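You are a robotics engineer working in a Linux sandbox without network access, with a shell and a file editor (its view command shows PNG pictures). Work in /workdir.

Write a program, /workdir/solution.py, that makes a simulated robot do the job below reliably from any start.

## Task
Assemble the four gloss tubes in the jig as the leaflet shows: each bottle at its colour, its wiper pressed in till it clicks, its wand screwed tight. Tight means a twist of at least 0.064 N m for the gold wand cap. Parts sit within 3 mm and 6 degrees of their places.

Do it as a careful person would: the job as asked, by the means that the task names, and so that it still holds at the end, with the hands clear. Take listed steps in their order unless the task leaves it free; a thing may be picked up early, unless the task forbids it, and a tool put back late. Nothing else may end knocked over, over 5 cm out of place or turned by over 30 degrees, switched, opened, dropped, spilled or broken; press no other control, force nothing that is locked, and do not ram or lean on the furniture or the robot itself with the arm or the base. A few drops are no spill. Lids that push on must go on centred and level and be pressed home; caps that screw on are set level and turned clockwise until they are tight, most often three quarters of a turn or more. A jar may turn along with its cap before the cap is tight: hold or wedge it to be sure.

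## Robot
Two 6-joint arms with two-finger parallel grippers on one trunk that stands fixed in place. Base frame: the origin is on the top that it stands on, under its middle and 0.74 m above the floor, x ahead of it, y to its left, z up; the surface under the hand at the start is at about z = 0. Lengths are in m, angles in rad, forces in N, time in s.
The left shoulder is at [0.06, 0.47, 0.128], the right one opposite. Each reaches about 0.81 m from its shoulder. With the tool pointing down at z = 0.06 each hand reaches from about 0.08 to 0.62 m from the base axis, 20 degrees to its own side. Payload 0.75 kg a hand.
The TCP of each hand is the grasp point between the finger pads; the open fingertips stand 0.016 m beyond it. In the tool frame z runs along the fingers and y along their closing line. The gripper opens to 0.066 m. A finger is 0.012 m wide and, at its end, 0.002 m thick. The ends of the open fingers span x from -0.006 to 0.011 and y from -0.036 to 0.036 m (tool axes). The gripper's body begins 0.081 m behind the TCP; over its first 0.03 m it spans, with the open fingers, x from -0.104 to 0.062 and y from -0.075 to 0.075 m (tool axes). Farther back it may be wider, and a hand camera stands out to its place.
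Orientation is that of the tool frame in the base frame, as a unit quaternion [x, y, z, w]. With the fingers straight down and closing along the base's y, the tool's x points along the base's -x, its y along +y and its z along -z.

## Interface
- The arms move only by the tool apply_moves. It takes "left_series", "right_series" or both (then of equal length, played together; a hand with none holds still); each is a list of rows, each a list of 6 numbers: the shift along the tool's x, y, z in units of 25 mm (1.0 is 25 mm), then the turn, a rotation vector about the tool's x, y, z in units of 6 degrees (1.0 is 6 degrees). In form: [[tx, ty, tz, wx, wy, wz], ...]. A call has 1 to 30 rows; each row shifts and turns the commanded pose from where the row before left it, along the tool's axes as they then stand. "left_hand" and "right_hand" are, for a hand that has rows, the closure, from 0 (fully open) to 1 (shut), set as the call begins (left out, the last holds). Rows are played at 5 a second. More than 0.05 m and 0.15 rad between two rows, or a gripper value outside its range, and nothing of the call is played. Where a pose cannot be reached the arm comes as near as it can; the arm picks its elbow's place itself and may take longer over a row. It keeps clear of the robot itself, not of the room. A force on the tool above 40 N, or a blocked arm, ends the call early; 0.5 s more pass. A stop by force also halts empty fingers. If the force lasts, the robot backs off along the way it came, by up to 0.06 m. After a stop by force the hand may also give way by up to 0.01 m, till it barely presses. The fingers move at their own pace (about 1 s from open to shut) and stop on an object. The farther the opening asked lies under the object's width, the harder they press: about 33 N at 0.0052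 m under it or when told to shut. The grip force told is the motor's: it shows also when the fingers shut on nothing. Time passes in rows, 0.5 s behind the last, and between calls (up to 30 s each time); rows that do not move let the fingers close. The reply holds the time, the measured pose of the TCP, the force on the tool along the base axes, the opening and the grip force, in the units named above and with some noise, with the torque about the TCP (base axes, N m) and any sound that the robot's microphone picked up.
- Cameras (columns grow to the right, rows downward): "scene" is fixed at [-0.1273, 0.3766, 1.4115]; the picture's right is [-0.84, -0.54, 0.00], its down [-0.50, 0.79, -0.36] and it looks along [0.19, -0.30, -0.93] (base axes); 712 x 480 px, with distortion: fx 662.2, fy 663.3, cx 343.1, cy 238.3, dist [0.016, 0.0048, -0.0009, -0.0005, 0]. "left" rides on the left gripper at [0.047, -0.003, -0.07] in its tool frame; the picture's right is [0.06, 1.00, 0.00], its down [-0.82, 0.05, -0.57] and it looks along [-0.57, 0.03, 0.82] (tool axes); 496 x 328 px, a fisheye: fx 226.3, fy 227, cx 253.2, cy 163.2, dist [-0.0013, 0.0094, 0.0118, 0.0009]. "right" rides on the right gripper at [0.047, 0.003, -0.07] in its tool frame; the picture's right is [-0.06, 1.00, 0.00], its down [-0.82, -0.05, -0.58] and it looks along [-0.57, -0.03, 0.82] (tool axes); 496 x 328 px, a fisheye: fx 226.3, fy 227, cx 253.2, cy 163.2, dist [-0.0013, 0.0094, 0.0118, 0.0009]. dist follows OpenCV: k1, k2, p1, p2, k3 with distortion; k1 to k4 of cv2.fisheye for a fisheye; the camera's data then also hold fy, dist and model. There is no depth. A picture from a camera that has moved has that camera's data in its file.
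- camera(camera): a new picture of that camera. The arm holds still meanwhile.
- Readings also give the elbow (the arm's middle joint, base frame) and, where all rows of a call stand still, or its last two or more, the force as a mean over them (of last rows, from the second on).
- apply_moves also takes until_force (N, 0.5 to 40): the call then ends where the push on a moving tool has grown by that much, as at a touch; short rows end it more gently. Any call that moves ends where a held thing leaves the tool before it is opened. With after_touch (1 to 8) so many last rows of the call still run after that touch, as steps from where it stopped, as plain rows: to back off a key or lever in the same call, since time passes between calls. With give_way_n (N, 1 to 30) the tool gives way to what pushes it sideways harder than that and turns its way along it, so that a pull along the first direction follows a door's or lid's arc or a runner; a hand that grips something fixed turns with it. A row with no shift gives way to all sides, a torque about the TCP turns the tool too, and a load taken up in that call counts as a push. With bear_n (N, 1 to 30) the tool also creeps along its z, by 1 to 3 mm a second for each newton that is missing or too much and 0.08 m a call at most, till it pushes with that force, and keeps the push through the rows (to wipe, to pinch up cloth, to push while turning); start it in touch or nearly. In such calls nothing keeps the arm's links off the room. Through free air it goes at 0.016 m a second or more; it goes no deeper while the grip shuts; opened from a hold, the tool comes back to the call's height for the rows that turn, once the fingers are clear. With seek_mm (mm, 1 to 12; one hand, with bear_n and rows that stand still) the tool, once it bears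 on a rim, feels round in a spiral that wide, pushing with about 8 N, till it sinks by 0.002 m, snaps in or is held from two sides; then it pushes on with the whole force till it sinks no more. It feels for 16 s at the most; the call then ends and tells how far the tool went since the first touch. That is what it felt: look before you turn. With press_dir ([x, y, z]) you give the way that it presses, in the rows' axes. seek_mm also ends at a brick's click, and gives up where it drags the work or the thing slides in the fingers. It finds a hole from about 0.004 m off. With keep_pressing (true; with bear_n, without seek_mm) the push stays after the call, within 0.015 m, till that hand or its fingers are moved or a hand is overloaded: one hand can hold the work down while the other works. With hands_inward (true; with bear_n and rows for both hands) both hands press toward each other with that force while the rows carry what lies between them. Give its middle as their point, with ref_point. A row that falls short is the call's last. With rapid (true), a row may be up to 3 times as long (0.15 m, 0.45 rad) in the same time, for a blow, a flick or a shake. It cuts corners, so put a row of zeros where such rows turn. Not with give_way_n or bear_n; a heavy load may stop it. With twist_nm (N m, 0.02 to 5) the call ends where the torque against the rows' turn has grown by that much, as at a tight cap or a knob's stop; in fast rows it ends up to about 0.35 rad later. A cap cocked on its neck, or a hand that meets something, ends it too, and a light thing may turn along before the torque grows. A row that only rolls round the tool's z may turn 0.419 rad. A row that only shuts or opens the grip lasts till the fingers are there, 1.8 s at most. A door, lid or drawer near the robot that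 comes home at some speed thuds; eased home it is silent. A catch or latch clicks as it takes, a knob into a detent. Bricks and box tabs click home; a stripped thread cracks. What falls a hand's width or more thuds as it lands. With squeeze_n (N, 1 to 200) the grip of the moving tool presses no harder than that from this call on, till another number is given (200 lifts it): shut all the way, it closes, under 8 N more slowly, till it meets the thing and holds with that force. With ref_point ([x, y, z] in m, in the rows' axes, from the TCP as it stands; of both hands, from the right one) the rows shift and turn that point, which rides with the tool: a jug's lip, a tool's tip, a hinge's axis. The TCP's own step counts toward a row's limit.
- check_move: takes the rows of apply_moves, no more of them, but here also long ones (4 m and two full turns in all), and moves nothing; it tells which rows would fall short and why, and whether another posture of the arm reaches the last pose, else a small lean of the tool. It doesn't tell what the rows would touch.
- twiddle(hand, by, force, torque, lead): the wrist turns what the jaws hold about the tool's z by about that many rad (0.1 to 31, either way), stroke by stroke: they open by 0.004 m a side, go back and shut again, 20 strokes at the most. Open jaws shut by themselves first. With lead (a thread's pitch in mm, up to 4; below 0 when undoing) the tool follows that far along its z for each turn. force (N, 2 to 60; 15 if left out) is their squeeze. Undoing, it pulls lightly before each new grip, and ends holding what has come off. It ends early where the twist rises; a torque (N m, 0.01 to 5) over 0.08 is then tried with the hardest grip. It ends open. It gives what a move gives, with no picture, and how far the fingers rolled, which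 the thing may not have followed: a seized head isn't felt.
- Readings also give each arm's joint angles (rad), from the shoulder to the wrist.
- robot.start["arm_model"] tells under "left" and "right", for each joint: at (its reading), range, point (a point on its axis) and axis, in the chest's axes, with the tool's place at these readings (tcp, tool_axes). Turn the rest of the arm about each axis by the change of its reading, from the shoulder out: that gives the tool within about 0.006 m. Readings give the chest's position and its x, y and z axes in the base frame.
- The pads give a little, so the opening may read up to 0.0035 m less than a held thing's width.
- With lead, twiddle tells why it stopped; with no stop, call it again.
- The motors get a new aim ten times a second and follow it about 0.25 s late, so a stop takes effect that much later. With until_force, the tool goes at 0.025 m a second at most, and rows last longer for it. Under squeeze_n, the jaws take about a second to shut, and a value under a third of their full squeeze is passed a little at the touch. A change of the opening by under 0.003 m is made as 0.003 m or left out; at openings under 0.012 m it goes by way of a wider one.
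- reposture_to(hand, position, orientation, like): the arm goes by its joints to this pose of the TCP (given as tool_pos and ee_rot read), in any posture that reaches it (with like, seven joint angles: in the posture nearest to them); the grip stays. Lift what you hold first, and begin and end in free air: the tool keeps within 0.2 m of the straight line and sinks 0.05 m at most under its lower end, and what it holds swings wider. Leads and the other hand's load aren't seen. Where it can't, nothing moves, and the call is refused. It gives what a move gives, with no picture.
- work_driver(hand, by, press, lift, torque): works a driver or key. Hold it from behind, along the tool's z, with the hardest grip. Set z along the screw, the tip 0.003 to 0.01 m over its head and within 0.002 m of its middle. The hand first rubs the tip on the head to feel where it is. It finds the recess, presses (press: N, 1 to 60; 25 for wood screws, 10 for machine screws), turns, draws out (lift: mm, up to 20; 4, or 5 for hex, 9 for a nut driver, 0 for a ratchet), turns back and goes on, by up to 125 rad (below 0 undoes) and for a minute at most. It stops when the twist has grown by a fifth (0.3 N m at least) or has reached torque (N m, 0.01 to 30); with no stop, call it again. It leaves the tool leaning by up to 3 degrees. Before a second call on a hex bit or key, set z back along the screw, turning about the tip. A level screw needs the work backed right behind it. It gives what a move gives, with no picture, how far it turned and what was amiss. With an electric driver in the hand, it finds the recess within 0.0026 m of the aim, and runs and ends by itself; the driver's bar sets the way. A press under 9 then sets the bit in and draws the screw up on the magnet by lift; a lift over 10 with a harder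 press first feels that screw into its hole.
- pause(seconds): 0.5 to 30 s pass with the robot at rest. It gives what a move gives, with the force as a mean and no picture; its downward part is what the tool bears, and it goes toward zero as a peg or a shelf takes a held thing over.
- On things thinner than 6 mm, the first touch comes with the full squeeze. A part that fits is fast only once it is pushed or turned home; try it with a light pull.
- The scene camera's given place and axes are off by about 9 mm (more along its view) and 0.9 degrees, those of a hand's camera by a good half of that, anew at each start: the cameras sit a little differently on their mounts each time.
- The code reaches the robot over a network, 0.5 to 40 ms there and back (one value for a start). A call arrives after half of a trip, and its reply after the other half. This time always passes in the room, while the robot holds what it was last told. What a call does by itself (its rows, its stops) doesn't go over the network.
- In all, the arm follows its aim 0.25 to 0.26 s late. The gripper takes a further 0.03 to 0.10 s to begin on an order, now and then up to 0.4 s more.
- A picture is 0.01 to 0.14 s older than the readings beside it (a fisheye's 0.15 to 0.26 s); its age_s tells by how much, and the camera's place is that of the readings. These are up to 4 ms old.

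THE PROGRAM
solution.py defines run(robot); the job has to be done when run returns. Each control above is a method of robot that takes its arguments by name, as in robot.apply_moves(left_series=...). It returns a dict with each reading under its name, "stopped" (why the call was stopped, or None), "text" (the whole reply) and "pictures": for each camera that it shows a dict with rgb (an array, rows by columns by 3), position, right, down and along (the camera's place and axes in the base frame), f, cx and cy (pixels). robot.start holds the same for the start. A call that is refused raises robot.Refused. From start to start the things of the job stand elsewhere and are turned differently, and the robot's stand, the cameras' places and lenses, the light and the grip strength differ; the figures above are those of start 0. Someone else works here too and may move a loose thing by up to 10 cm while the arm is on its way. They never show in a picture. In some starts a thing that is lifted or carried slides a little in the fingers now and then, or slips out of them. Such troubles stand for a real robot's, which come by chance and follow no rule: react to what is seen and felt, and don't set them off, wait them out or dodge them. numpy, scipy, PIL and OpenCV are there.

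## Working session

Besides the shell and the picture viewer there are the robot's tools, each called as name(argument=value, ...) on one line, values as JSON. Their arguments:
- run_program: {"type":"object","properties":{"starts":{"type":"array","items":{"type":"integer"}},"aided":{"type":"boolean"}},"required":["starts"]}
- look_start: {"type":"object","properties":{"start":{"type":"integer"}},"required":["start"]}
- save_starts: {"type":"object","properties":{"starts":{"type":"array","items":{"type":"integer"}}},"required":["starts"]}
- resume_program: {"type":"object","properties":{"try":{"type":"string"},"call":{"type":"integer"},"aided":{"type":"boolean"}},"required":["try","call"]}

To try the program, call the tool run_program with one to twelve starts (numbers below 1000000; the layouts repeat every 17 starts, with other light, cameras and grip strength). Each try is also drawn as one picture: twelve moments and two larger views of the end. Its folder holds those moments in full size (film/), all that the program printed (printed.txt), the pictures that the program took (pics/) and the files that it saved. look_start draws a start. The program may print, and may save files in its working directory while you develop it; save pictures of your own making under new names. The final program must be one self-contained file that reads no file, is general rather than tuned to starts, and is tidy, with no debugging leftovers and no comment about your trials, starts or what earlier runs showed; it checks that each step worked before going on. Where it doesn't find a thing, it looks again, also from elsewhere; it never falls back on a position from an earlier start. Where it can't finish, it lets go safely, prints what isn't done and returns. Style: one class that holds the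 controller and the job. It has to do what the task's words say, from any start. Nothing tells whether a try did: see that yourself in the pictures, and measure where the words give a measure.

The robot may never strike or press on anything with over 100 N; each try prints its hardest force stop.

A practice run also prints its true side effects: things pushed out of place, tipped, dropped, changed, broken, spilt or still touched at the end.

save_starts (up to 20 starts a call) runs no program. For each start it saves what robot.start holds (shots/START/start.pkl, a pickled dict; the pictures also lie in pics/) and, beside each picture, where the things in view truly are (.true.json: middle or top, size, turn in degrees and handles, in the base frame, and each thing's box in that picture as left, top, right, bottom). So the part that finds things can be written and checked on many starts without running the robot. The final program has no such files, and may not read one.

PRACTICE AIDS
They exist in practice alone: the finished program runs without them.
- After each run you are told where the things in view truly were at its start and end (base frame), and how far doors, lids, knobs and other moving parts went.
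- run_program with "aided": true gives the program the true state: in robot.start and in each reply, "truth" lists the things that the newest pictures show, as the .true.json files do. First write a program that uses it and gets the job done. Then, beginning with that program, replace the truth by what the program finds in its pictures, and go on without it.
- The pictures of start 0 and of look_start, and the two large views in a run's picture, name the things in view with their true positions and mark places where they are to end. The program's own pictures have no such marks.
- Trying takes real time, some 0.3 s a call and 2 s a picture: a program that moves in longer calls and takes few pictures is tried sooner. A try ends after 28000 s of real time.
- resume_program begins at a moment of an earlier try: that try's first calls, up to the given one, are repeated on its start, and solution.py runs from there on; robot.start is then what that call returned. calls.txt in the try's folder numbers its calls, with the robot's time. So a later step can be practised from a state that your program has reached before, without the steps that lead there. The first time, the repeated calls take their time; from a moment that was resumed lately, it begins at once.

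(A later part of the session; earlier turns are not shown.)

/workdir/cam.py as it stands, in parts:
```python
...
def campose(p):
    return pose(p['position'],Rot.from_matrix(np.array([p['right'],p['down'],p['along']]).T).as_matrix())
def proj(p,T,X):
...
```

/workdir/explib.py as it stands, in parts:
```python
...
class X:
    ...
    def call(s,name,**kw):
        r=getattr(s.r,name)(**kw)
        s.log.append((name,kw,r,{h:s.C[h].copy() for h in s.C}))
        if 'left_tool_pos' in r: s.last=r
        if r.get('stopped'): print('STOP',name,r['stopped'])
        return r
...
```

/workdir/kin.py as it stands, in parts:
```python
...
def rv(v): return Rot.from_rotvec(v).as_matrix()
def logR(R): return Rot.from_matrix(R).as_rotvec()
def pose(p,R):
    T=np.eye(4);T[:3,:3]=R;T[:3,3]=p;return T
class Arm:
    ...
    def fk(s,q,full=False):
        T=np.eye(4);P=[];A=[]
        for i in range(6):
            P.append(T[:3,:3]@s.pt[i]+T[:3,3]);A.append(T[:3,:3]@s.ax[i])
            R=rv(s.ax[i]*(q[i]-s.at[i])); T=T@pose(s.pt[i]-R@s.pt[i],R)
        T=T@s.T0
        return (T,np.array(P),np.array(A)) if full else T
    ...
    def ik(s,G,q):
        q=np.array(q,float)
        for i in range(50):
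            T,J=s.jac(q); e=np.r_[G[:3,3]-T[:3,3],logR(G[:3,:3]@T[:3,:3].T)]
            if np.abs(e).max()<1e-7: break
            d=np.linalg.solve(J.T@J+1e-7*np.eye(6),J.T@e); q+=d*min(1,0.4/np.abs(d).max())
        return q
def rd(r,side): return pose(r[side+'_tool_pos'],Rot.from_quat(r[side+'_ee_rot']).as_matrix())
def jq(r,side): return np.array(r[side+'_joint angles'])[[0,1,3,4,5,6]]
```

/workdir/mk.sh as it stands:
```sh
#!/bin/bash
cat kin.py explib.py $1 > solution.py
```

View /workdir/viz/hl.png

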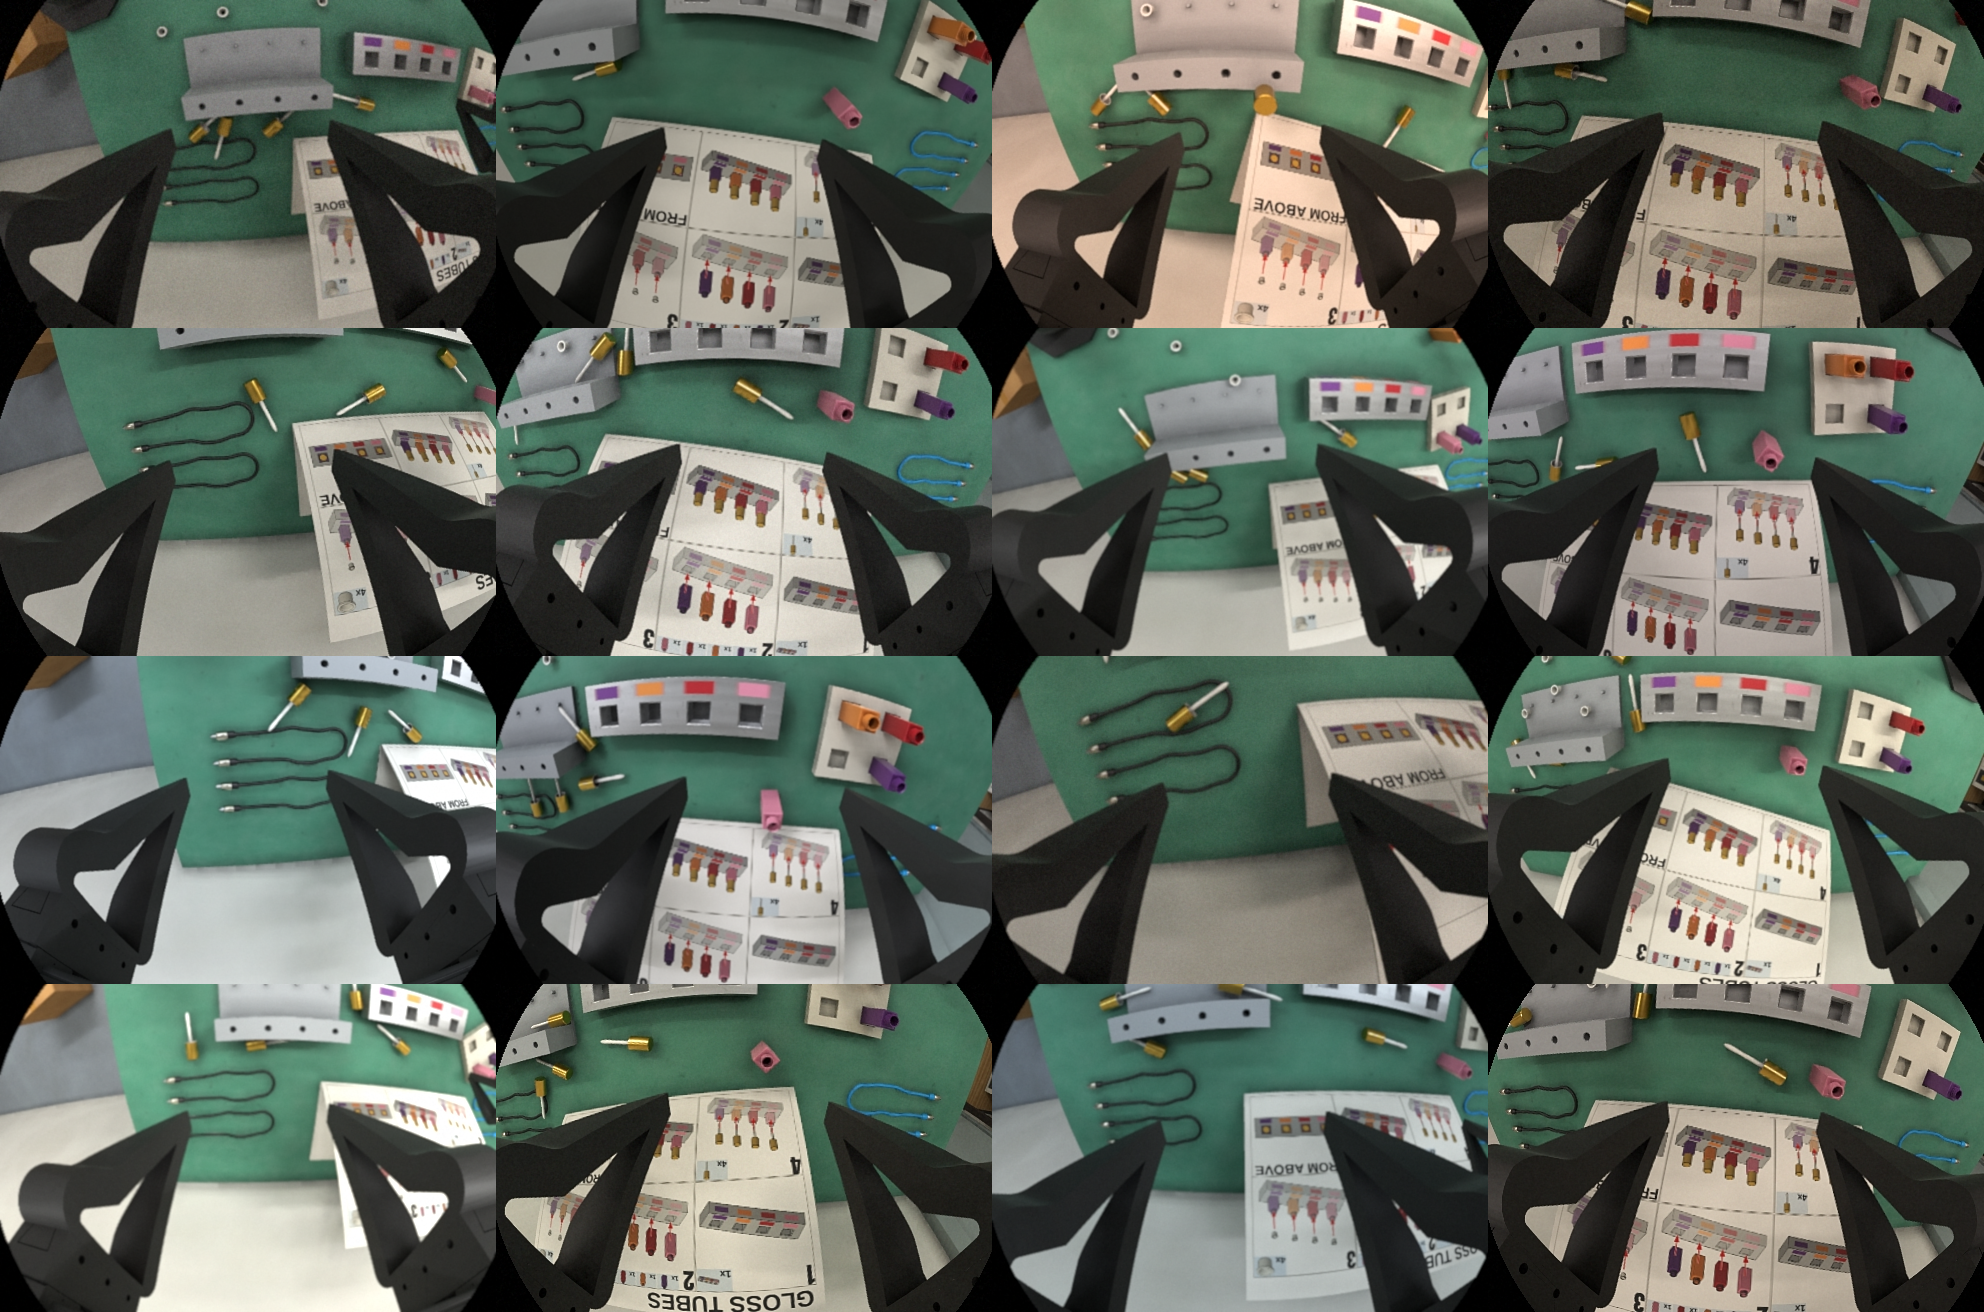

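```bash
cd /workdir; cat > jigfit.py <<'E'
import numpy as np, cv2, pickle
from cam import *
def seg(a,b,n):
    a=np.array(a,float);b=np.array(b,float); t=(np.arange(n)+.5)/n*.86+.07
    return a+t[:,None]*(b-a), np.tile((b-a)/np.linalg.norm(b-a),(n,1))
def rectpts(cx,cy,hx,hy,z,nx,ny):
    c=[[cx-hx,cy-hy,z],[cx+hx,cy-hy,z],[cx+hx,cy+hy,z],[cx-hx,cy+hy,z]]
    S=[seg(c[i],c[(i+1)%4],[nx,ny][i%2]) for i in range(4)]
    return np.vstack([s[0] for s in S]),np.vstack([s[1] for s in S]),np.concatenate([np.full(len(s[0]),i) for i,s in enumerate(S)])
YS=[-.087,-.029,.029,.087]
def model(g=(-.021,.007,.017,.008,.014)):
    P=[rectpts(0,0,.033,.12,.034,10,30)]+[rectpts(g[0],y,g[1],g[2],.034,3,7) for y in YS]+[rectpts(g[3],y,g[4],g[4],.034,5,5) for y in YS]
    return np.vstack([p[0] for p in P]),np.vstack([p[1] for p in P]),np.concatenate([p[2]+(0 if i==0 else 4 if i<5 else 8) for i,p in enumerate(P)])
def samp(im,uv): 
    uv=uv.astype('f4'); return cv2.remap(im,uv[...,0],uv[...,1],cv2.INTER_LINEAR,borderMode=cv2.BORDER_CONSTANT,borderValue=0)
def prep(p):
    im=cv2.GaussianBlur(p['rgb'].astype('f4'),(0,0),.7)
    dark=(im.max(2)<.42*np.median(im[:110,100:400].max(2))+10).astype('u1'); dark=cv2.morphologyEx(dark,cv2.MORPH_OPEN,np.ones((5,5)))
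    n,l=cv2.connectedComponents(dark); keep=np.unique(l[-1]); m=np.isin(l,keep[keep>0])
    return im,(cv2.dilate(m.astype('u1'),np.ones((5,5)))==0).astype('f4')
def measure(p,im,ok,T,P,D,R):
    u=proj(p,T,P); t=proj(p,T,P+D*1e-3)-u; t/=np.linalg.norm(t,axis=1)[:,None]; n=t[:,::-1]*[1,-1]
    s=np.arange(-R-1,R+1.01,.5); G=u[:,None]+s[None,:,None]*n[:,None]
    c=sum(samp(im,G+k*t[:,None]) for k in(-1,0,1))/3; v=samp(ok,G)
    g=np.linalg.norm(c[:,2:]-c[:,:-2],axis=2); s=s[1:-1]
    i=np.argmax(g[:,1:-1]*np.exp(-.5*(s[1:-1]/R)**2),1)+1; k=np.arange(len(i)); a,b,c_=g[k,i-1],g[k,i],g[k,i+1]
    good=(b>=a)&(b>=c_)&(b>8)&(v.min(1)>.99)
    d=s[i]+.25*(a-c_)/np.minimum(a-2*b+c_,-1e-6)
    return u+n*d[:,None],n,good
def move(T,v): return pose(T[:3,3]+v[:3],rv(v[3:])@T[:3,:3])
def coarse(p,im,ok,T,J):
    f=im/(im.sum(2,keepdims=True)+30)*3
    lab=cv2.GaussianBlur(np.clip((np.maximum(f[...,0],f[...,2])-f[...,1])*4,0,1),(0,0),1)*ok
    grn=np.clip((f[...,1]-f[...,0])*4,0,1)*ok; gry=(1-lab-grn).clip(0,1)*ok
    L=J+np.array([[-.021+a,y+b,.034] for y in YS for a in(-.004,.004) for b in(-.012,0,.012)])
    Gy=J+np.array([[a,y,.034] for y in(-.113,-.058,0,.058,.113) for a in(-.028,-.018,0,.014,.028)])
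    Gn=J+np.array([[.045,y,.034] for y in np.linspace(-.11,.11,8)])
    best=(-1e9,None); rng=np.random.default_rng(0); c=np.zeros(6); sd=np.r_[[.006]*3,[.05]*3]
    for it in range(6):
        V=c+rng.normal(size=(400,6))*sd; sc=[]
        for v in V:
            Tv=move(T,v); sc.append(samp(lab,proj(p,Tv,L)[None]).sum()+samp(gry,proj(p,Tv,Gy)[None]).sum()*.6+samp(grn,proj(p,Tv,Gn)[None]).sum()*.5-.3*np.sum((v/np.r_[[.01]*3,[.06]*3])**2))
        E=V[np.argsort(sc)[-20:]]; c=E.mean(0); sd=E.std(0)+sd*.15
    return move(T,c)
def fit(p,J,T=None,g=None):
    im,ok=prep(p); P,D,K=model() if g is None else model(g); P=P+J
    if T is None: T=coarse(p,im,ok,campose(p),J)
    for R in(5,4,3,2,2,1.5):
        m,n,good=measure(p,im,ok,T,P,D,R); good&=(K<8)|(K==11)
        for it in range(4):
            r0=((proj(p,T,P)-m)*n).sum(1); Jm=np.array([(((proj(p,move(T,e*1e-5),P)-m)*n).sum(1)-r0)/1e-5 for e in np.eye(6)]).T
            w=good/(1+(r0/(R*.25))**2); H=Jm.T@(Jm*w[:,None])+np.diag([1e3]*3+[30]*3); T=move(T,-np.linalg.solve(H,Jm.T@(w*r0)))
    m,n,good=measure(p,im,ok,T,P,D,2.5); r=((proj(p,T,P)-m)*n).sum(1)
    sc=np.linalg.norm(proj(p,T,P+np.cross(D,[0,0,1])*1e-3)-proj(p,T,P),axis=1)
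    sg=((proj(p,T,P+np.cross(D,[0,0,1])*1e-3)-proj(p,T,P))*n).sum(1)
    return T,H,r,good,K,-r/sg
if __name__=='__main__':
    np.set_printoptions(precision=2,suppress=True,linewidth=200)
    out=[];RES=[]
    for s,J in((3,[.268,.073,0]),(7,[.318,.023,0])):
        log=pickle.load(open(f'runs/003_start{s}/log.pkl','rb')); last=None
        for i,(nm,kw,r,C) in enumerate(log):
            if nm=='apply_moves': last=r
            if nm!='camera' or kw['camera']=='scene' or (s==7 and i>101): continue
            h=kw['camera']; p=r['pictures'][h]; T,H,res,good,K,mm=fit(p,np.array(J)); T0=campose(p)
            sd=np.sqrt(np.diag(np.linalg.inv(H)))*.4; inl=(good&(np.abs(res)<.7)&(K<8)).sum()
            out.append((s,h,T,H,inl,T0,jq(last,h),rd(last,h),C[h]))
            if inl>70: RES.append((K[good],mm[good]))
            if s==3: print(s,h,inl,(T[:3,3]-T0[:3,3])*1e3,np.degrees(logR(T[:3,:3]@T0[:3,:3].T)),'sd',(sd[:3].max()*1e3).round(2),np.degrees(sd[3:].max()).round(2))
    K=np.concatenate([r[0] for r in RES]);mm=np.concatenate([r[1] for r in RES])
    print([(k,np.median(mm[K==k]).round(2).item(),(np.median(np.abs(mm[K==k]-np.median(mm[K==k])))).round(2).item()) for k in range(12)])
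    pickle.dump(out,open('calib.pkl','wb'))
E
time python3 jigfit.py
```

```text
3 left 115 [-5.03  4.47  5.01] [-1.43  0.15 -2.7 ] sd 0.77 0.26
3 left 131 [-5.98  3.05  3.67] [-0.84 -0.18 -2.79] sd 0.55 0.23
3 left 121 [-4.41  2.24  5.58] [-0.94  0.62 -2.87] sd 1.85 0.44
3 left 115 [-4.15  5.27  4.48] [-1.96  0.18 -2.82] sd 1.68 0.45
3 left 121 [-7.61  3.23  2.33] [ 0.8   0.84 -2.47] sd 0.65 0.18
3 left 111 [-5.98  3.85  3.17] [-0.12  0.6  -2.57] sd 0.4 0.14
3 left 124 [-2.3  6.1  2.2] [-2.34 -0.32 -2.97] sd 3.24 0.82
3 left 105 [-7.9  -2.13  4.68] [-0.59  0.31 -2.77] sd 1.54 0.44
3 left 141 [-6.02 -0.03  8.57] [-1.41 -1.87 -1.93] sd 2.31 0.62
3 left 130 [-2.3   2.5   4.29] [-0.97  0.57 -3.17] sd 1.99 0.45
3 left 140 [-0.24  2.62  5.05] [-0.68  1.62 -2.91] sd 1.19 0.31
3 left 107 [ -8.03   1.62 -11.28] [-1.36 -5.72 -1.94] sd 1.56 0.47
3 left 111 [-9.87 -4.94 -1.6 ] [ 0.76  0.54 -2.44] sd 1.08 0.37
3 left 125 [-5.33  4.94  3.82] [-1.37 -0.43 -2.59] sd 1.4 0.37
3 left 132 [1.33 4.49 2.77] [-0.78  1.37 -2.97] sd 1.0 0.3
3 left 135 [-5.76 -2.54  5.06] [ 0.1   0.5  -2.38] sd 0.93 0.28
3 left 139 [2.83 4.16 2.77] [-1.91  1.64 -2.68] sd 0.97 0.36
3 left 131 [-4.43  7.05  0.36] [ 0.2  -0.44 -2.35] sd 0.73 0.15
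3 left 126 [-4.95  5.81  0.3 ] [-1.79 -2.33 -1.86] sd 0.95 0.34
3 left 94 [-2.52 -7.07  4.36] [-1.89  1.83 -2.92] sd 2.21 0.66
3 left 93 [-2.59  6.38 -2.18] [-1.3  -2.94 -1.83] sd 0.53 0.23
3 left 116 [-5.08  3.5   5.37] [-1.49  1.46 -2.99] sd 1.29 0.36
3 left 125 [-0.22  3.63  3.78] [-1.05  1.03 -3.09] sd 1.66 0.44
3 left 87 [-6.43 -6.96  0.8 ] [-0.95  2.25 -2.25] sd 0.83 0.39
3 left 127 [-4.56  6.43  0.55] [ 0.4  -0.48 -2.13] sd 0.52 0.12
3 left 102 [-9.78 -6.68 -0.06] [ 0.9   0.68 -2.4 ] sd 1.98 0.54
3 right 123 [-8.04 -3.5   2.23] [-1.21 -2.78  5.42] sd 0.57 0.22
3 right 119 [-8.05 -4.15  1.38] [-0.72 -2.63  4.89] sd 1.34 0.35
3 right 115 [-8.64 -3.6   1.88] [-0.91 -2.79  4.81] sd 1.24 0.33
3 right 119 [-9.   -5.8   3.23] [-0.12 -2.92  4.36] sd 1.8 0.43
3 right 124 [-8.88 -7.13  4.12] [-0.41 -2.5   3.99] sd 1.7 0.41
3 right 131 [-8.34 -6.19 -2.23] [-0.51 -3.16  4.73] sd 2.26 0.45
3 right 126 [-1.12 -6.31  0.84] [-0.61 -3.16  4.51] sd 3.73 0.68
3 right 94 [-18.24   7.25   1.97] [-1.07 -5.27  4.26] sd 7.7 1.38
3 right 124 [-12.56  -2.63  -1.06] [-0.64 -3.77  5.24] sd 2.04 0.47
3 right 28 [11.58 21.86 -2.69] [-3.17  0.18  6.14] sd 8.51 1.79
3 right 44 [ 2.64 25.88  8.3 ] [-4.7   0.71  3.79] sd 5.44 1.25
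3 right 129 [-12.16  -5.41  -2.44] [-0.3  -4.47  4.61] sd 2.42 0.48
3 right 108 [-13.45  -2.35   0.35] [-1.17 -2.7   4.62] sd 1.45 0.27
3 right 135 [-1.27 -5.44  2.9 ] [-0.23 -2.58  4.02] sd 2.38 0.6
3 right 105 [-4.39 -7.86 -3.15] [-0.83 -4.82  5.29] sd 1.57 0.41
3 right 91 [-14.92   3.44   2.54] [-0.21 -5.07  5.06] sd 6.01 1.44
3 right 128 [-6.9  -6.73  1.42] [-1.41 -2.56  4.74] sd 1.47 0.22
3 right 85 [-18.43   1.13   0.9 ] [-0.16 -5.64  5.25] sd 4.11 1.01
3 right 32 [-51.47  -4.47 -17.13] [  0.72 -11.44   5.13] sd 8.17 1.69
3 right 111 [-10.76  -0.29   2.02] [-2.39 -2.91  4.54] sd 1.02 0.19
3 right 113 [ 3.53 -6.06  4.54] [-1.75 -4.03  5.55] sd 2.24 0.43
3 right 127 [-13.21  -2.27  -0.31] [-0.84 -4.14  5.35] sd 1.35 0.34
3 right 98 [-8.42 -4.49  2.13] [-0.45 -2.57  4.52] sd 1.91 0.49
3 right 106 [-7.05 -7.47 -0.34] [-0.43 -3.09  4.64] sd 2.01 0.47
3 right 31 [ 31.49  -4.18 -96.66] [15.96 13.8   6.41] sd 6.89 2.97
3 right 131 [-1.56 -4.66  0.04] [-0.35 -3.32  4.92] sd 3.02 0.65
[(0, -0.02, 0.08), (1, -0.04, 0.08), (2, -0.03, 0.08), (3, 0.18, 0.19), (4, -0.23, 0.3), (5, 0.22, 0.21), (6, -0.26, 0.36), (7, 0.07, 0.15), (8, -0.49, 0.43), (9, -2.04, 0.5), (10, -0.58, 0.44), (11, -0.43, 0.2)]
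real	0m47.913s
user	0m47.405s
sys	0m0.712s
```

```bash
cd /workdir; cat > an1.py <<'E'
import pickle,numpy as np
from cam import *
from scipy.optimize import least_squares
np.set_printoptions(precision=2,suppress=True,linewidth=220)
out=pickle.load(open('calib.pkl','rb'))
def gtorque(A,q):
    T,P,Ax=A.fk(q,True)
    ms=[(.79,(P[1]+2*P[2])/3,1),(.32,P[2]*.5+P[3]*.5,2),(.41,P[3]*.3+P[4]*.7,3),(.12,P[5]*.6+P[4]*.4,4),(.6,(T@[-.02,0,-.10,1])[:3],5)]
    return np.array([sum(Ax[j]@np.cross(c-P[j],[0,0,-9.81*m]) for m,c,k in ms if k>=j) for j in range(6)])
for s in(3,7):
  st=pickle.load(open(f'shots/{s}/start.pkl','rb'))
  for h in('left','right'):
    A=Arm(st,h); D=[o for o in out if o[0]==s and o[1]==h and o[4]>80]
    M=np.linalg.inv(D[0][7])@D[0][5]
    G=[gtorque(A,d[6]) for d in D]; E=[A.ik(d[8],d[6])-d[6] for d in D]
    def res(x,mode,raw=False):
        r=[]
        for d,g,e in zip(D,G,E):
            dq=x[:6].copy()
            if 'g' in mode: dq+=x[12:18]*g
            if 'b' in mode: dq+=x[18:24]*np.tanh(g/np.array([.05,.2,.2,.03,.03,.02]))
            Tt=A.fk(d[6]+dq)@np.linalg.inv(A.fk(d[6]))@d[5]@pose(x[6:9],rv(x[9:12]))
            if 'B' in mode: Tt=pose(x[24:27],rv(x[27:30]))@Tt
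            if 't' in mode: Tt=Tt@np.linalg.inv(M)@pose(x[30:33],rv(x[33:36]))@M
            v=np.r_[Tt[:3,3]-d[2][:3,3],logR(Tt[:3,:3]@d[2][:3,:3].T)]
            L=np.linalg.cholesky(d[3]).T
            if raw:
                pt=(np.linalg.inv(M)@[0,0,0.04,1]); r.append(np.r_[((Tt-d[2])@pt)[:3]*1e3,np.degrees(v[3:])])
            else: r.append(L@v/3)
        if raw: return np.array(r)
        sd=np.r_[[.06]*6,[.005]*3,[.012]*3,[.05]*6,[.02]*6,[.005]*3,[.02]*3,[.005]*3,[.05]*3]
        return np.r_[np.concatenate(r),x/sd]
    for mode in('','g','gb','gB','gbB'):
        so=least_squares(res,np.zeros(36),args=(mode,),loss='soft_l1',x_scale=.01); x=so.x; R=res(x,mode,True)
        print(s,h,len(D),mode,'cost %.0f'%so.cost,'rms',np.sqrt((R**2).mean(0)),'med',np.median(np.abs(R),0))
        if mode in('g','gbB'): print('     off',np.degrees(x[:6]),'cam',x[6:9]*1e3,np.degrees(x[9:12]),'comp',np.degrees(x[12:18]),'bl',np.degrees(x[18:24]),'base',x[24:27]*1e3,np.degrees(x[27:30]))
print(np.array(G).min(0),np.array(G).max(0))
E
time python3 an1.py
```

```text
3 left 26  cost 15 rms [1.09 1.25 1.86 0.29 1.14 0.12] med [0.53 0.56 0.65 0.23 0.37 0.07]
3 left 26 g cost 13 rms [1.01 1.25 1.97 0.32 1.1  0.13] med [0.4  0.58 0.52 0.3  0.33 0.07]
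     off [-0.31 -0.55  0.67  1.46 -0.87 -3.18] cam [ 2.01 -1.46 -5.06] [-0.45  0.24  0.33] comp [ 0.    0.04 -0.1   0.35  0.17  0.22] bl [0. 0. 0. 0. 0. 0.] base [0. 0. 0.] [0. 0. 0.]
3 left 26 gb cost 12 rms [0.98 1.29 1.95 0.31 1.1  0.12] med [0.38 0.63 0.51 0.28 0.32 0.07]
3 left 26 gB cost 11 rms [0.83 1.21 1.89 0.33 0.99 0.13] med [0.37 0.68 0.54 0.24 0.35 0.08]
3 left 26 gbB cost 10 rms [0.83 1.22 1.89 0.33 0.99 0.13] med [0.35 0.62 0.52 0.27 0.33 0.1 ]
     off [-0.25  0.16  0.23  1.47 -0.93 -3.24] cam [ 2.17 -1.86 -4.5 ] [-0.48  0.24  0.32] comp [-0.   -0.01 -0.08  0.09  0.54  0.04] bl [ 0.    0.02  0.03  0.01 -0.05  0.04] base [-0.12  1.12  0.58] [ 0.01 -0.29  0.14]
3 right 22  cost 18 rms [2.22 1.18 1.94 0.31 0.91 0.13] med [1.11 0.75 1.65 0.23 0.54 0.05]
3 right 22 g cost 17 rms [2.12 1.04 1.81 0.25 0.83 0.13] med [1.1  0.73 1.5  0.23 0.53 0.06]
     off [ 1.09  0.28 -2.07 -2.87  0.18 -4.11] cam [-2.71 -2.44 -5.39] [-0.02  0.05 -0.04] comp [-0.    0.    0.38  0.58 -0.02 -0.18] bl [0. 0. 0. 0. 0. 0.] base [0. 0. 0.] [0. 0. 0.]
3 right 22 gb cost 17 rms [2.08 1.01 1.74 0.24 0.8  0.13] med [1.08 0.64 1.43 0.19 0.51 0.08]
3 right 22 gB cost 16 rms [1.68 1.14 1.88 0.31 0.67 0.15] med [0.68 0.68 1.59 0.24 0.33 0.05]
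3 right 22 gbB cost 16 rms [1.65 1.1  1.81 0.29 0.64 0.15] med [0.69 0.68 1.51 0.21 0.32 0.05]
     off [ 1.07  0.23 -2.31 -3.    0.25 -4.32] cam [-2.73 -2.48 -5.  ] [ 0.    0.02 -0.06] comp [ 0.    0.01  0.47  0.88 -0.19  0.19] bl [-0.    0.03 -0.22 -0.02  0.05 -0.02] base [-0.94  1.35 -0.71] [-0.01 -0.12 -0.22]
7 left 25  cost 51 rms [1.12 1.71 1.58 0.58 0.8  0.26] med [0.78 1.14 0.76 0.38 0.32 0.17]
7 left 25 g cost 33 rms [0.96 1.48 1.69 0.57 0.69 0.2 ] med [0.51 0.89 0.61 0.31 0.37 0.1 ]
     off [-1.58 -1.77  0.41  5.17 -0.81 -2.28] cam [ 2.01 -0.34 -4.57] [0.56 0.17 0.16] comp [ 0.    0.09  0.2   1.02 -0.43 -1.69] bl [0. 0. 0. 0. 0. 0.] base [0. 0. 0.] [0. 0. 0.]
7 left 25 gb cost 29 rms [0.98 1.6  1.66 0.53 0.69 0.21] med [0.46 1.04 0.76 0.33 0.39 0.11]
7 left 25 gB cost 32 rms [1.07 1.39 1.69 0.54 0.69 0.2 ] med [0.7  0.82 0.72 0.31 0.37 0.13]
7 left 25 gbB cost 28 rms [1.05 1.6  1.73 0.56 0.69 0.21] med [0.45 0.81 0.78 0.31 0.33 0.14]
     off [-1.52 -1.92 -0.42  5.18 -1.13 -2.36] cam [ 2.11 -1.54 -3.14] [0.46 0.2  0.19] comp [ 0.    0.1   0.51  1.02  0.35 -0.29] bl [-0.   -0.19 -0.05  0.01 -0.14 -0.13] base [-0.02  0.18  0.47] [0.35 0.07 0.17]
7 right 12  cost 21 rms [0.93 1.77 1.48 0.59 0.6  0.41] med [0.83 0.44 0.83 0.24 0.42 0.28]
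7 right 12 g cost 20 rms [0.98 1.73 1.48 0.55 0.55 0.39] med [0.87 0.51 0.71 0.26 0.42 0.23]
     off [ 0.16 -1.3   0.32  1.08 -2.25  3.1 ] cam [ 1.12 -1.36 -1.55] [-0.59 -0.03  0.11] comp [-0.    0.06  0.26  0.41 -0.76 -0.73] bl [0. 0. 0. 0. 0. 0.] base [0. 0. 0.] [0. 0. 0.]
7 right 12 gb cost 19 rms [1.02 1.82 1.44 0.6  0.51 0.37] med [0.92 0.63 0.66 0.27 0.42 0.25]
7 right 12 gB cost 15 rms [0.94 1.52 1.26 0.51 0.5  0.4 ] med [0.51 0.86 1.13 0.3  0.44 0.19]
7 right 12 gbB cost 15 rms [1.04 1.55 1.24 0.52 0.5  0.4 ] med [0.56 0.79 1.09 0.26 0.43 0.24]
     off [ 0.35 -0.55 -1.71  0.96 -2.35  2.32] cam [ 2.42 -0.13 -0.38] [-0.73 -0.26 -0.09] comp [-0.    0.02  0.69  0.65  0.15 -0.03] bl [ 0.   -0.06 -0.17  0.12  0.01 -0.03] base [-2.05  1.02 -0.14] [ 0.06  0.11 -0.96]
[ 0.    6.42  3.2  -0.16 -0.16 -0.02] [0.   8.98 3.59 0.43 0.19 0.04]
real	1m59.980s
user	2m0.063s
sys	0m0.080s
```

```bash
cd /workdir
cat > fk2.py <<'E'
import numpy as np
from scipy.spatial.transform import Rotation as Rot
def rv(v): return Rot.from_rotvec(v).as_matrix()
def logR(R): return Rot.from_matrix(R).as_rotvec()
def pose(p,R):
    T=np.eye(4);T[:3,:3]=R;T[:3,3]=p;return T
def axr(k,a):
    a=np.asarray(a,float); R=np.zeros(a.shape+(3,3)); i,j=(k+1)%3,(k+2)%3
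    R[...,k,k]=1; R[...,i,i]=R[...,j,j]=np.cos(a); R[...,j,i]=np.sin(a); R[...,i,j]=-np.sin(a); return R
TOOL=np.array([[0,0,1.],[0,1,0],[-1,0,0]])
L1,L2,L3,A0=np.hypot(.3,.06),.3,.2,np.arctan2(.06,.3)
def fk(h,q,full=False):
    s=1 if h=='right' else -1; q=np.asarray(q,float); S=np.array([.06,-.47*s,.128])
    R1=axr(2,s*q[...,0]); E=S+(R1@axr(1,q[...,1]+A0-np.pi/2))[...,0]*L1
    R3=R1@axr(1,q[...,1]+q[...,2]-np.pi/2); W=E+R3[...,0]*L2
    R=R3@axr(0,s*q[...,3])@axr(1,q[...,4])@axr(0,s*q[...,5])@TOOL
    T=np.zeros(q.shape[:-1]+(4,4)); T[...,:3,:3]=R; T[...,:3,3]=W+R[...,2]*L3; T[...,3,3]=1
    return (T,E,W) if full else T
def ik(h,T):
    s=1 if h=='right' else -1; W=T[...,:3,3]-T[...,:3,2]*L3-[.06,-.47*s,.128]
    r=np.hypot(W[...,0],W[...,1]); d=np.hypot(r,W[...,2]); q1=np.arctan2(W[...,1],W[...,0])
    b=np.arccos(np.clip((d*d-L1*L1-L2*L2)/(2*L1*L2),-1,1))
    q2=np.pi/2-A0-np.arctan2(W[...,2],r)-np.arctan2(L2*np.sin(b),L1+L2*np.cos(b)); q3=b+A0
    M=np.swapaxes(axr(2,q1)@axr(1,q2+q3-np.pi/2),-1,-2)@T[...,:3,:3]@TOOL.T
    return np.stack([s*q1,q2,q3,s*np.arctan2(M[...,1,0],-M[...,2,0]),np.arccos(np.clip(M[...,0,0],-1,1)),s*np.arctan2(M[...,0,1],M[...,0,2])],-1)
def rd(r,side): return pose(r[side+'_tool_pos'],Rot.from_quat(r[side+'_ee_rot']).as_matrix())
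def jq(r,side): return np.array(r[side+'_joint angles'])[[0,1,3,4,5,6]]
E
python3 - <<'E'
import pickle,numpy as np
from fk2 import *
from cam import campose
np.set_printoptions(precision=5,suppress=True,linewidth=200)
log=pickle.load(open(f'runs/003_start3/log.pkl','rb'))
for h in('left','right'):
    E=[];Q=[];M=[]
    for n,kw,r,C in log:
        if n=='apply_moves':
            last=r; q=jq(r,h); D=np.linalg.inv(fk(h,q))@rd(r,h); E.append(np.r_[D[:3,3],logR(D[:3,:3])]); Q.append(ik(h,fk(h,q))-q)
        if n=='camera' and kw['camera']==h: M.append(np.linalg.inv(fk(h,jq(last,h)))@campose(r['pictures'][h]))
    print(np.mean(E,0),np.std(E,0),np.abs(Q).max()); print(np.median(M,0), np.std(M,0)[:3,3])
E
```

```text
[ 0.00015  0.00011 -0.00033  0.00002 -0.00112 -0.00067] [0.00033 0.00028 0.00026 0.00101 0.00101 0.00113] 6.661338147750939e-16
[[ 0.05995 -0.81644 -0.57423  0.04813]
 [ 0.9982   0.04883  0.03487 -0.00223]
 [-0.0004  -0.57531  0.81794 -0.07053]
 [ 0.       0.       0.       1.     ]] [0.00069 0.00079 0.00029]
[ 0.00032 -0.00004 -0.00021 -0.00011 -0.00004  0.00081] [0.00045 0.00028 0.00045 0.001   0.00175 0.00114] 7.605027718682322e-15
[[-0.06139 -0.81634 -0.57425  0.04799]
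 [ 0.99811 -0.0507  -0.03488  0.00271]
 [-0.0007  -0.57532  0.81793 -0.07141]
 [ 0.       0.       0.       1.     ]] [0.00056 0.0007  0.00047]
```

```bash
cd /workdir; python3 - <<'E'
import pickle,numpy as np
from fk2 import *
from cam import campose
np.set_printoptions(precision=5,suppress=True,linewidth=200)
for h in('left','right'):
    M=[];D=[];M2=[]
    for s in range(17):
        st=pickle.load(open(f'shots/{s}/start.pkl','rb')); m=st['arm_model'][h]
        T=pose(np.array(m['tcp'])+[0,0,.128],np.array(m['tool_axes']).T); F=fk(h,np.array(m['at'])[[0,1,3,4,5,6]])
        X=np.linalg.inv(F)@T; D.append(np.r_[X[:3,3],logR(X[:3,:3])])
        X=np.linalg.inv(F)@campose(st['pictures'][h]); M.append(np.r_[X[:3,3],logR(X[:3,:3])])
        X=np.linalg.inv(rd(st,h))@campose(st['pictures'][h]); M2.append(np.r_[X[:3,3],logR(X[:3,:3])])
    for a in(D,M,M2): print(np.mean(a,0),np.std(a,0))
E
cat > explib.py <<'E'
import pickle, time
DOWN=np.diag([-1.,1,-1])
def Rz(a): return rv([0,0,a])
def tool(p,yaw=0,tilt=0,side=0):
    return pose(p,Rz(np.radians(yaw))@DOWN@rv([0,np.radians(tilt),0])@rv([np.radians(side),0,0]))
class X:
    def __init__(s,robot):
        s.r=robot; st=robot.start; s.log=[('start',{},st,None)]; s.last=st
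        s.C={h:rd(st,h) for h in('left','right')}
    def call(s,name,**kw):
        r=getattr(s.r,name)(**kw)
        if 'left_tool_pos' in r: s.last=r
        if r.get('stopped') or 'out of reach' in r['text']:
            print('STOP',len(s.log),name,r['stopped'] or [l for l in r['text'].split('\n') if 'reach' in l])
            for h in s.C:
                if h+'_series' in kw or kw.get('hand')==h: s.C[h]=rd(r,h)
        s.log.append((name,kw,r,{h:s.C[h].copy() for h in s.C}))
        return r
    def rows(s,h,Ts):
        out=[]
        for T in Ts:
            D=np.linalg.inv(s.C[h])@T; out.append([float(v) for v in np.r_[D[:3,3]/.025,logR(D[:3,:3])/np.radians(6)]]); s.C[h]=T.copy()
        return out
    def line(s,A,B,step=.03,ang=.12):
        w=logR(A[:3,:3].T@B[:3,:3]); d=B[:3,3]-A[:3,3]
        n=int(max(1,np.ceil(np.linalg.norm(d)/step),np.ceil(np.linalg.norm(w)/ang)))
        return [pose(A[:3,3]+d*(i+1)/n,A[:3,:3]@rv(w*(i+1)/n)) for i in range(n)]
    def play(s,h,Ts,grip=None,**kw):
        if grip is not None: kw[h+'_hand']=grip
        for i in range(0,len(Ts),30):
            r=s.call('apply_moves',**{h+'_series':s.rows(h,Ts[i:i+30])},**kw)
            if r.get('stopped') or 'out of reach' in r['text']: break
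        return r
    def go(s,h,*Gs,step=.03,hold=1,**kw):
        Ts=[];A=s.C[h]
        for G in Gs: Ts+=s.line(A,G,step); A=G
        return s.play(h,Ts+[A]*hold,**kw)
    def goj(s,h,*Gs,hold=1,**kw):
        Ts=[];A=s.C[h]
        for G in Gs:
            a,b=ik(h,A),ik(h,G)
            for n in range(1,99):
                P=fk(h,a+(b-a)*np.linspace(0,1,n+1)[:,None]); D=np.linalg.inv(P[:-1])@P[1:]
                if np.linalg.norm(D[:,:3,3],axis=1).max()<.04 and np.linalg.norm(logR(D[:,:3,:3]),axis=1).max()<.14: break
            Ts+=list(P[1:]); A=G
        return s.play(h,Ts+[A]*hold,**kw)
    def pic(s,c): return s.call('camera',camera=c)['pictures'][c]
    def save(s): pickle.dump(s.log,open('log.pkl','wb'))
def aim(pt,dist,yaw,tilt,up=20):
    R=tool([0,0,0],yaw,tilt)[:3,:3]; a=np.radians(35-up); d=R@np.array([-np.sin(a),0,np.cos(a)])
    return pose(np.array(pt)-d*dist-R@[.047,0,-.07],R)
E
sed -i 's/kin.py/fk2.py/' mk.sh
cat > e3.py <<'E'
def run(robot):
    x=X(robot); h='right'
    x.goj('left',tool([.25,.33,.22],-30))
    x.goj(h,tool([.17,-.15,.12],30))
    w=[.146,-.172,.006]
    for yaw,tilt,dist,up in((60,0,.125,15),(60,20,.125,15),(60,-25,.125,15),(60,-45,.125,10),(100,-45,.125,10),(100,0,.13,15),(100,0,.2,15)):
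        T=aim(w,dist,yaw,tilt,up); print(T[:3,3],ik(h,T)); x.goj(h,T); x.pic(h)
    x.goj(h,tool([.25,-.16,.16],30))
    w=[.349,-.131,.08]
    for yaw,tilt,dist,up in((20,0,.13,15),(20,-40,.13,15)):
        T=aim(w,dist,yaw,tilt,up); print(T[:3,3],ik(h,T)); x.goj(h,T); x.pic(h)
    x.goj(h,tool([.3,-.33,.16],30))
    w=[.366,-.36,.011]
    for yaw,tilt,dist,up in((90,0,.14,15),(90,15,.15,15),(130,15,.15,15),(130,0,.14,15)):
        T=aim(w,dist,yaw,tilt,up); print(T[:3,3],ik(h,T)); x.goj(h,tool([.35,-.38,.13],yaw),T); x.pic(h)
    x.goj(h,tool([.35,-.38,.15],130))
    h='left'
    w=[.248,.468,.06]
    x.goj(h,tool([.27,.46,.16],-60))
    for yaw,tilt,dist,up in((-90,0,.14,15),(-90,20,.13,15),(-90,-30,.13,10),(-120,-40,.13,10)):
        T=aim(w,dist,yaw,tilt,up); print(T[:3,3],ik(h,T)); x.goj(h,T); x.pic(h)
    x.goj(h,tool([.27,.46,.16],-60))
    # fingers against the mat
    for h,T in(('left',tool([.2,.2,.12],-80,25)),('right',tool([.17,-.12,.10],80,25))):
        x.goj(h,T); x.pic(h)
        for c in(.2,.4,.6,.8,1,0): x.go(h,T,hold=5,grip=c); x.pic(h)
    x.goj('left',tool([.22,.10,.14],0))
    for k,(yaw,c) in enumerate(((0,0),(-45,0),(-90,0),(-90,1),(-135,1),(-180,1),(-180,0))):
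        if k==0: x.goj('right',tool([.2,-.08,.17],90,-45))
        x.goj('left',tool([.22,.10,.14],yaw),hold=3,grip=c); x.pic('right'); x.pic('scene')
    x.save()
E
./mk.sh e3.py
python3 - <<'E'
exec(open('/workdir/solution.py').read())
np.set_printoptions(precision=3,suppress=True)
import pickle
class R:
    start=pickle.load(open('/workdir/shots/3/start.pkl','rb'))
    def apply_moves(s,**k): return {'text':''}
    def camera(s,camera): return {'text':'','pictures':{camera:0}}
X.save=lambda s:0
run(R())
print(tool([0,0,0],0,20), ik('left',tool([.22,.10,.14],-180)),ik('right',tool([.2,-.08,.17],90,-45)))
E
```

```text
[ 0.00015  0.00029 -0.00049 -0.00002 -0.00082 -0.0008 ] [0.00008 0.00008 0.0001  0.00007 0.00005 0.00009]
[ 0.0478  -0.00258 -0.07059 -0.49054 -0.46147  1.45847] [0.00063 0.00066 0.00016 0.00103 0.001   0.00067]
[ 0.04754 -0.00291 -0.07016 -0.48971 -0.46059  1.45974] [0.00069 0.00071 0.00015 0.00121 0.00123 0.00107]
[ 0.00024 -0.0003  -0.0003   0.00001 -0.00078  0.00081] [0.00006 0.00006 0.00007 0.00007 0.00009 0.00008]
[ 0.04763  0.00252 -0.07085 -0.46911 -0.49824  1.5748 ] [0.00083 0.00052 0.00083 0.00097 0.00096 0.00066]
[ 0.04741  0.00277 -0.07057 -0.46884 -0.4975   1.57463] [0.0008  0.00055 0.0008  0.00157 0.00092 0.00089]
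[ 0.148 -0.168  0.053] [1.287 0.03  2.154 0.    0.958 0.239]
[ 0.156 -0.154  0.049] [1.236 0.291 1.846 0.066 1.348 0.163]
[ 0.138 -0.186  0.051] [ 1.403 -0.224  2.533 -0.349  0.445  0.643]
[ 0.129 -0.202  0.032] [ 1.585 -0.211  2.83  -2.018  0.413  2.452]
[ 0.152 -0.206  0.032] [ 0.818 -0.132  2.748  1.591  0.601 -2.352]
[ 0.146 -0.17   0.058] [ 1.293  0.015  2.154  0.     0.973 -0.452]
[ 0.15  -0.193  0.124] [ 1.257 -0.159  2.104  0.     1.196 -0.488]
[ 0.351 -0.13   0.132] [0.862 0.329 1.444 0.    1.368 0.513]
[ 0.319 -0.142  0.122] [ 1.117 -0.005  2.113 -0.814  0.661  1.334]
[ 0.366 -0.361  0.073] [ 0.343  0.025  2.085  0.     1.032 -1.228]
[ 0.366 -0.346  0.081] [ 0.522  0.105  1.975 -0.243  1.204 -0.945]
[ 0.357 -0.349  0.081] [ 0.547 -0.026  2.142 -0.308  1.007 -1.559]
[ 0.367 -0.361  0.073] [ 0.343  0.026  2.083  0.     1.033 -1.926]
[0.248 0.469 0.122] [ 0.006 -0.516  2.416 -0.     1.242 -1.565]
[0.248 0.448 0.108] [ 0.449 -0.398  2.423 -0.327  1.288 -1.002]
[0.248 0.499 0.097] [-0.601 -0.277  2.42   0.438  1.338 -2.348]
[0.266 0.5   0.092] [-0.481  0.022  2.2    0.352  1.538 -2.7  ]
[[-0.94   0.    -0.342  0.   ]
 [ 0.     1.     0.     0.   ]
 [ 0.342  0.    -0.94   0.   ]
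 [ 0.     0.     0.     1.   ]] [ 1.163  0.178  1.638 -0.     1.326 -1.979] [ 1.058 -0.16   2.151  0.721  0.553 -1.021]
```

run_program(starts=[3])

```text
start 3: the program ran to its end; ended at 97 s after 92 calls; force stops 1, the hardest at 44 N; side effects: none; picture: runs/004_start3/film.png
truly, at the start (base frame, m): capping jig middle [0.268, 0.073, 0.017], turned -90.0 degrees; pink gloss bottle middle [0.383, 0.367, 0.037], turned -17.0 degrees; red gloss bottle middle [0.248, 0.468, 0.037], turned -122.0 degrees; orange gloss bottle middle [0.256, 0.291, 0.043], turned -85.0 degrees; purple gloss bottle middle [0.314, 0.36, 0.043], turned -85.0 degrees; neck wiper middle [0.164, -0.044, 0.006], turned -7.0 degrees; gold wand cap middle [0.404, 0.089, 0.012], turned 136.0 degrees; neck wiper middle [0.146, -0.172, 0.006], turned 100.0 degrees; gold wand cap middle [0.363, -0.292, 0.012], turned 128.0 degrees; neck wiper middle [0.152, -0.281, 0.006], turned -119.0 degrees; gold wand cap middle [0.366, -0.36, 0.011], turned 35.0 degrees; neck wiper middle [0.253, -0.276, 0.014], turned -90.0 degrees; gold wand cap middle [0.349, -0.131, 0.056], turned -136.0 degrees; wand rack middle [0.288, -0.198, 0.034], turned -90.0 degrees; gloss tube leaflet middle [0.534, 0.049, 0.133], turned -102.0 degrees; black air hose middle [0.443, -0.295, 0.004]
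truly, at the end (base frame, m): capping jig middle [0.268, 0.073, 0.017], turned -90.0 degrees; pink gloss bottle middle [0.383, 0.367, 0.037], turned -17.0 degrees; red gloss bottle middle [0.248, 0.468, 0.037], turned -122.0 degrees; orange gloss bottle middle [0.256, 0.291, 0.043], turned -85.0 degrees; purple gloss bottle middle [0.314, 0.36, 0.043], turned -85.0 degrees; neck wiper middle [0.164, -0.044, 0.006], turned -7.0 degrees; gold wand cap middle [0.404, 0.089, 0.012], turned 136.0 degrees; neck wiper middle [0.146, -0.172, 0.006], turned 100.0 degrees; gold wand cap middle [0.363, -0.292, 0.012], turned 128.0 degrees; neck wiper middle [0.152, -0.281, 0.006], turned -119.0 degrees; gold wand cap middle [0.366, -0.36, 0.011], turned 35.0 degrees; neck wiper middle [0.253, -0.276, 0.014], turned -90.0 degrees; gold wand cap middle [0.349, -0.131, 0.056], turned -136.0 degrees; wand rack middle [0.288, -0.198, 0.034], turned -90.0 degrees; bottle board middle [0.285, 0.326, 0.008], turned -85.0 degrees; gloss tube leaflet middle [0.534, 0.049, 0.133], turned -102.0 degrees
[ 0.14812374 -0.16832157  0.05346158] [1.2865923  0.02983035 2.15404036 0.         0.95772194 0.23939475]
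[ 0.15611207 -0.15448538  0.04914657] [1.23614333 0.29136482 1.84605201 0.06591549 1.34797888 0.16321097]
[ 0.1378957  -0.18603706  0.05080986] [ 1.40330963 -0.22442182  2.53283586 -0.34943589  0.4448825   0.64292795]
[ 0.12863496 -0.20207714  0.03248906] [ 1.58506654 -0.21112334  2.83041404 -2.01754979  0.41334924  2.45193321]
[ 0.15203082 -0.20620246  0.03248906] [ 0.81830163 -0.13244663  2.74763448  1.59145796  0.60127294 -2.35154188]
STOP 11 apply_moves stopped in row 6 (right hand): the force on the tool passed its limit at 44 N (the readings are from after the stop); the commanded pose is now the measured one
[ 0.14555939 -0.16950117  0.05816004] [ 1.29341197  0.01504673  2.1537739   0.          0.97277202 -0.45191729]
[ 0.14971677 -0.19307885  0.12393852] [ 1.25748772 -0.15850238  2.10390298  0.          1.19619206 -0.48784153]
[ 0.35138436 -0.13013216  0.13216004] [0.86205291 0.32934478 1.44386733 0.         1.36838055 0.51298706]
[ 0.31932067 -0.14180239  0.12158791] [ 1.11732713 -0.00521056  2.11317603 -0.81422906  0.66140652  1.3335259 ]
[ 0.366      -0.36088282  0.07255697] [ 0.34253539  0.02454497  2.08485023  0.          1.03219745 -1.22826093]
[ 0.366      -0.34579218  0.0806499 ] [ 0.5218874   0.10478753  1.97520863 -0.24268725  1.20444482 -0.94534794]
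[ 0.35686739 -0.34911618  0.0806499 ] [ 0.54703384 -0.02608021  2.14227466 -0.30754457  1.00701216 -1.55900803]
[ 0.36656747 -0.36067628  0.07255697] [ 0.34254751  0.0263276   2.08259966  0.          1.03266539 -1.92638052]
[0.248      0.46888282 0.12155697] [ 0.00594238 -0.51620596  2.41613776 -0.          1.24166085 -1.56485395]
[0.248      0.44777586 0.10814657] [ 0.44919673 -0.39751616  2.42298445 -0.32663179  1.28778144 -1.00248056]
[0.248      0.49878657 0.09744316] [-0.60061154 -0.27728073  2.4197711   0.43780701  1.33776369 -2.34771245]
[0.2664104  0.49988774 0.09152828] [-0.48086607  0.02240808  2.19959144  0.35231132  1.53788362 -2.70045226]
```

```bash
cd /workdir; cat > util.py <<'E'
import pickle,numpy as np
from PIL import Image,ImageDraw
def pics(run,cam=None):
    log=pickle.load(open(f'/workdir/runs/{run}/log.pkl','rb')); out=[]; last=log[0][2]
    for e in log[1:]:
        n,kw,r=e[:3]
        if n=='camera':
            if cam is None or kw['camera'] in cam: p=r['pictures'][kw['camera']]; p['name']=kw['camera']; p['read']=last; p['truth']=r.get('truth'); out.append(p)
        elif 'left_tool_pos' in r: last=r
    return out
def sheet(ims,path,cols=4,z=1,box=None):
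    ims=[Image.fromarray(i) if isinstance(i,np.ndarray) else i for i in ims]
    if box: ims=[i.crop(box) for i in ims]
    w,h=int(ims[0].size[0]*z),int(ims[0].size[1]*z); W=Image.new('RGB',(w*cols,h*((len(ims)+cols-1)//cols)))
    for k,i in enumerate(ims):
        i=i.resize((w,h),Image.BICUBIC); ImageDraw.Draw(i).text((3,3),str(k),fill='yellow'); W.paste(i,((k%cols)*w,(k//cols)*h))
    W.save(path)
E
python3 - <<'E'
from util import *
P=pics('004_start3',('left','right'))
sheet([p['rgb'] for p in P[:17]],'viz/a.png',6,2.2,(175,30,325,190))
sheet([p['rgb'] for p in P[-7:]],'viz/b.png',4,1)
E
```

```text
(no output)
```

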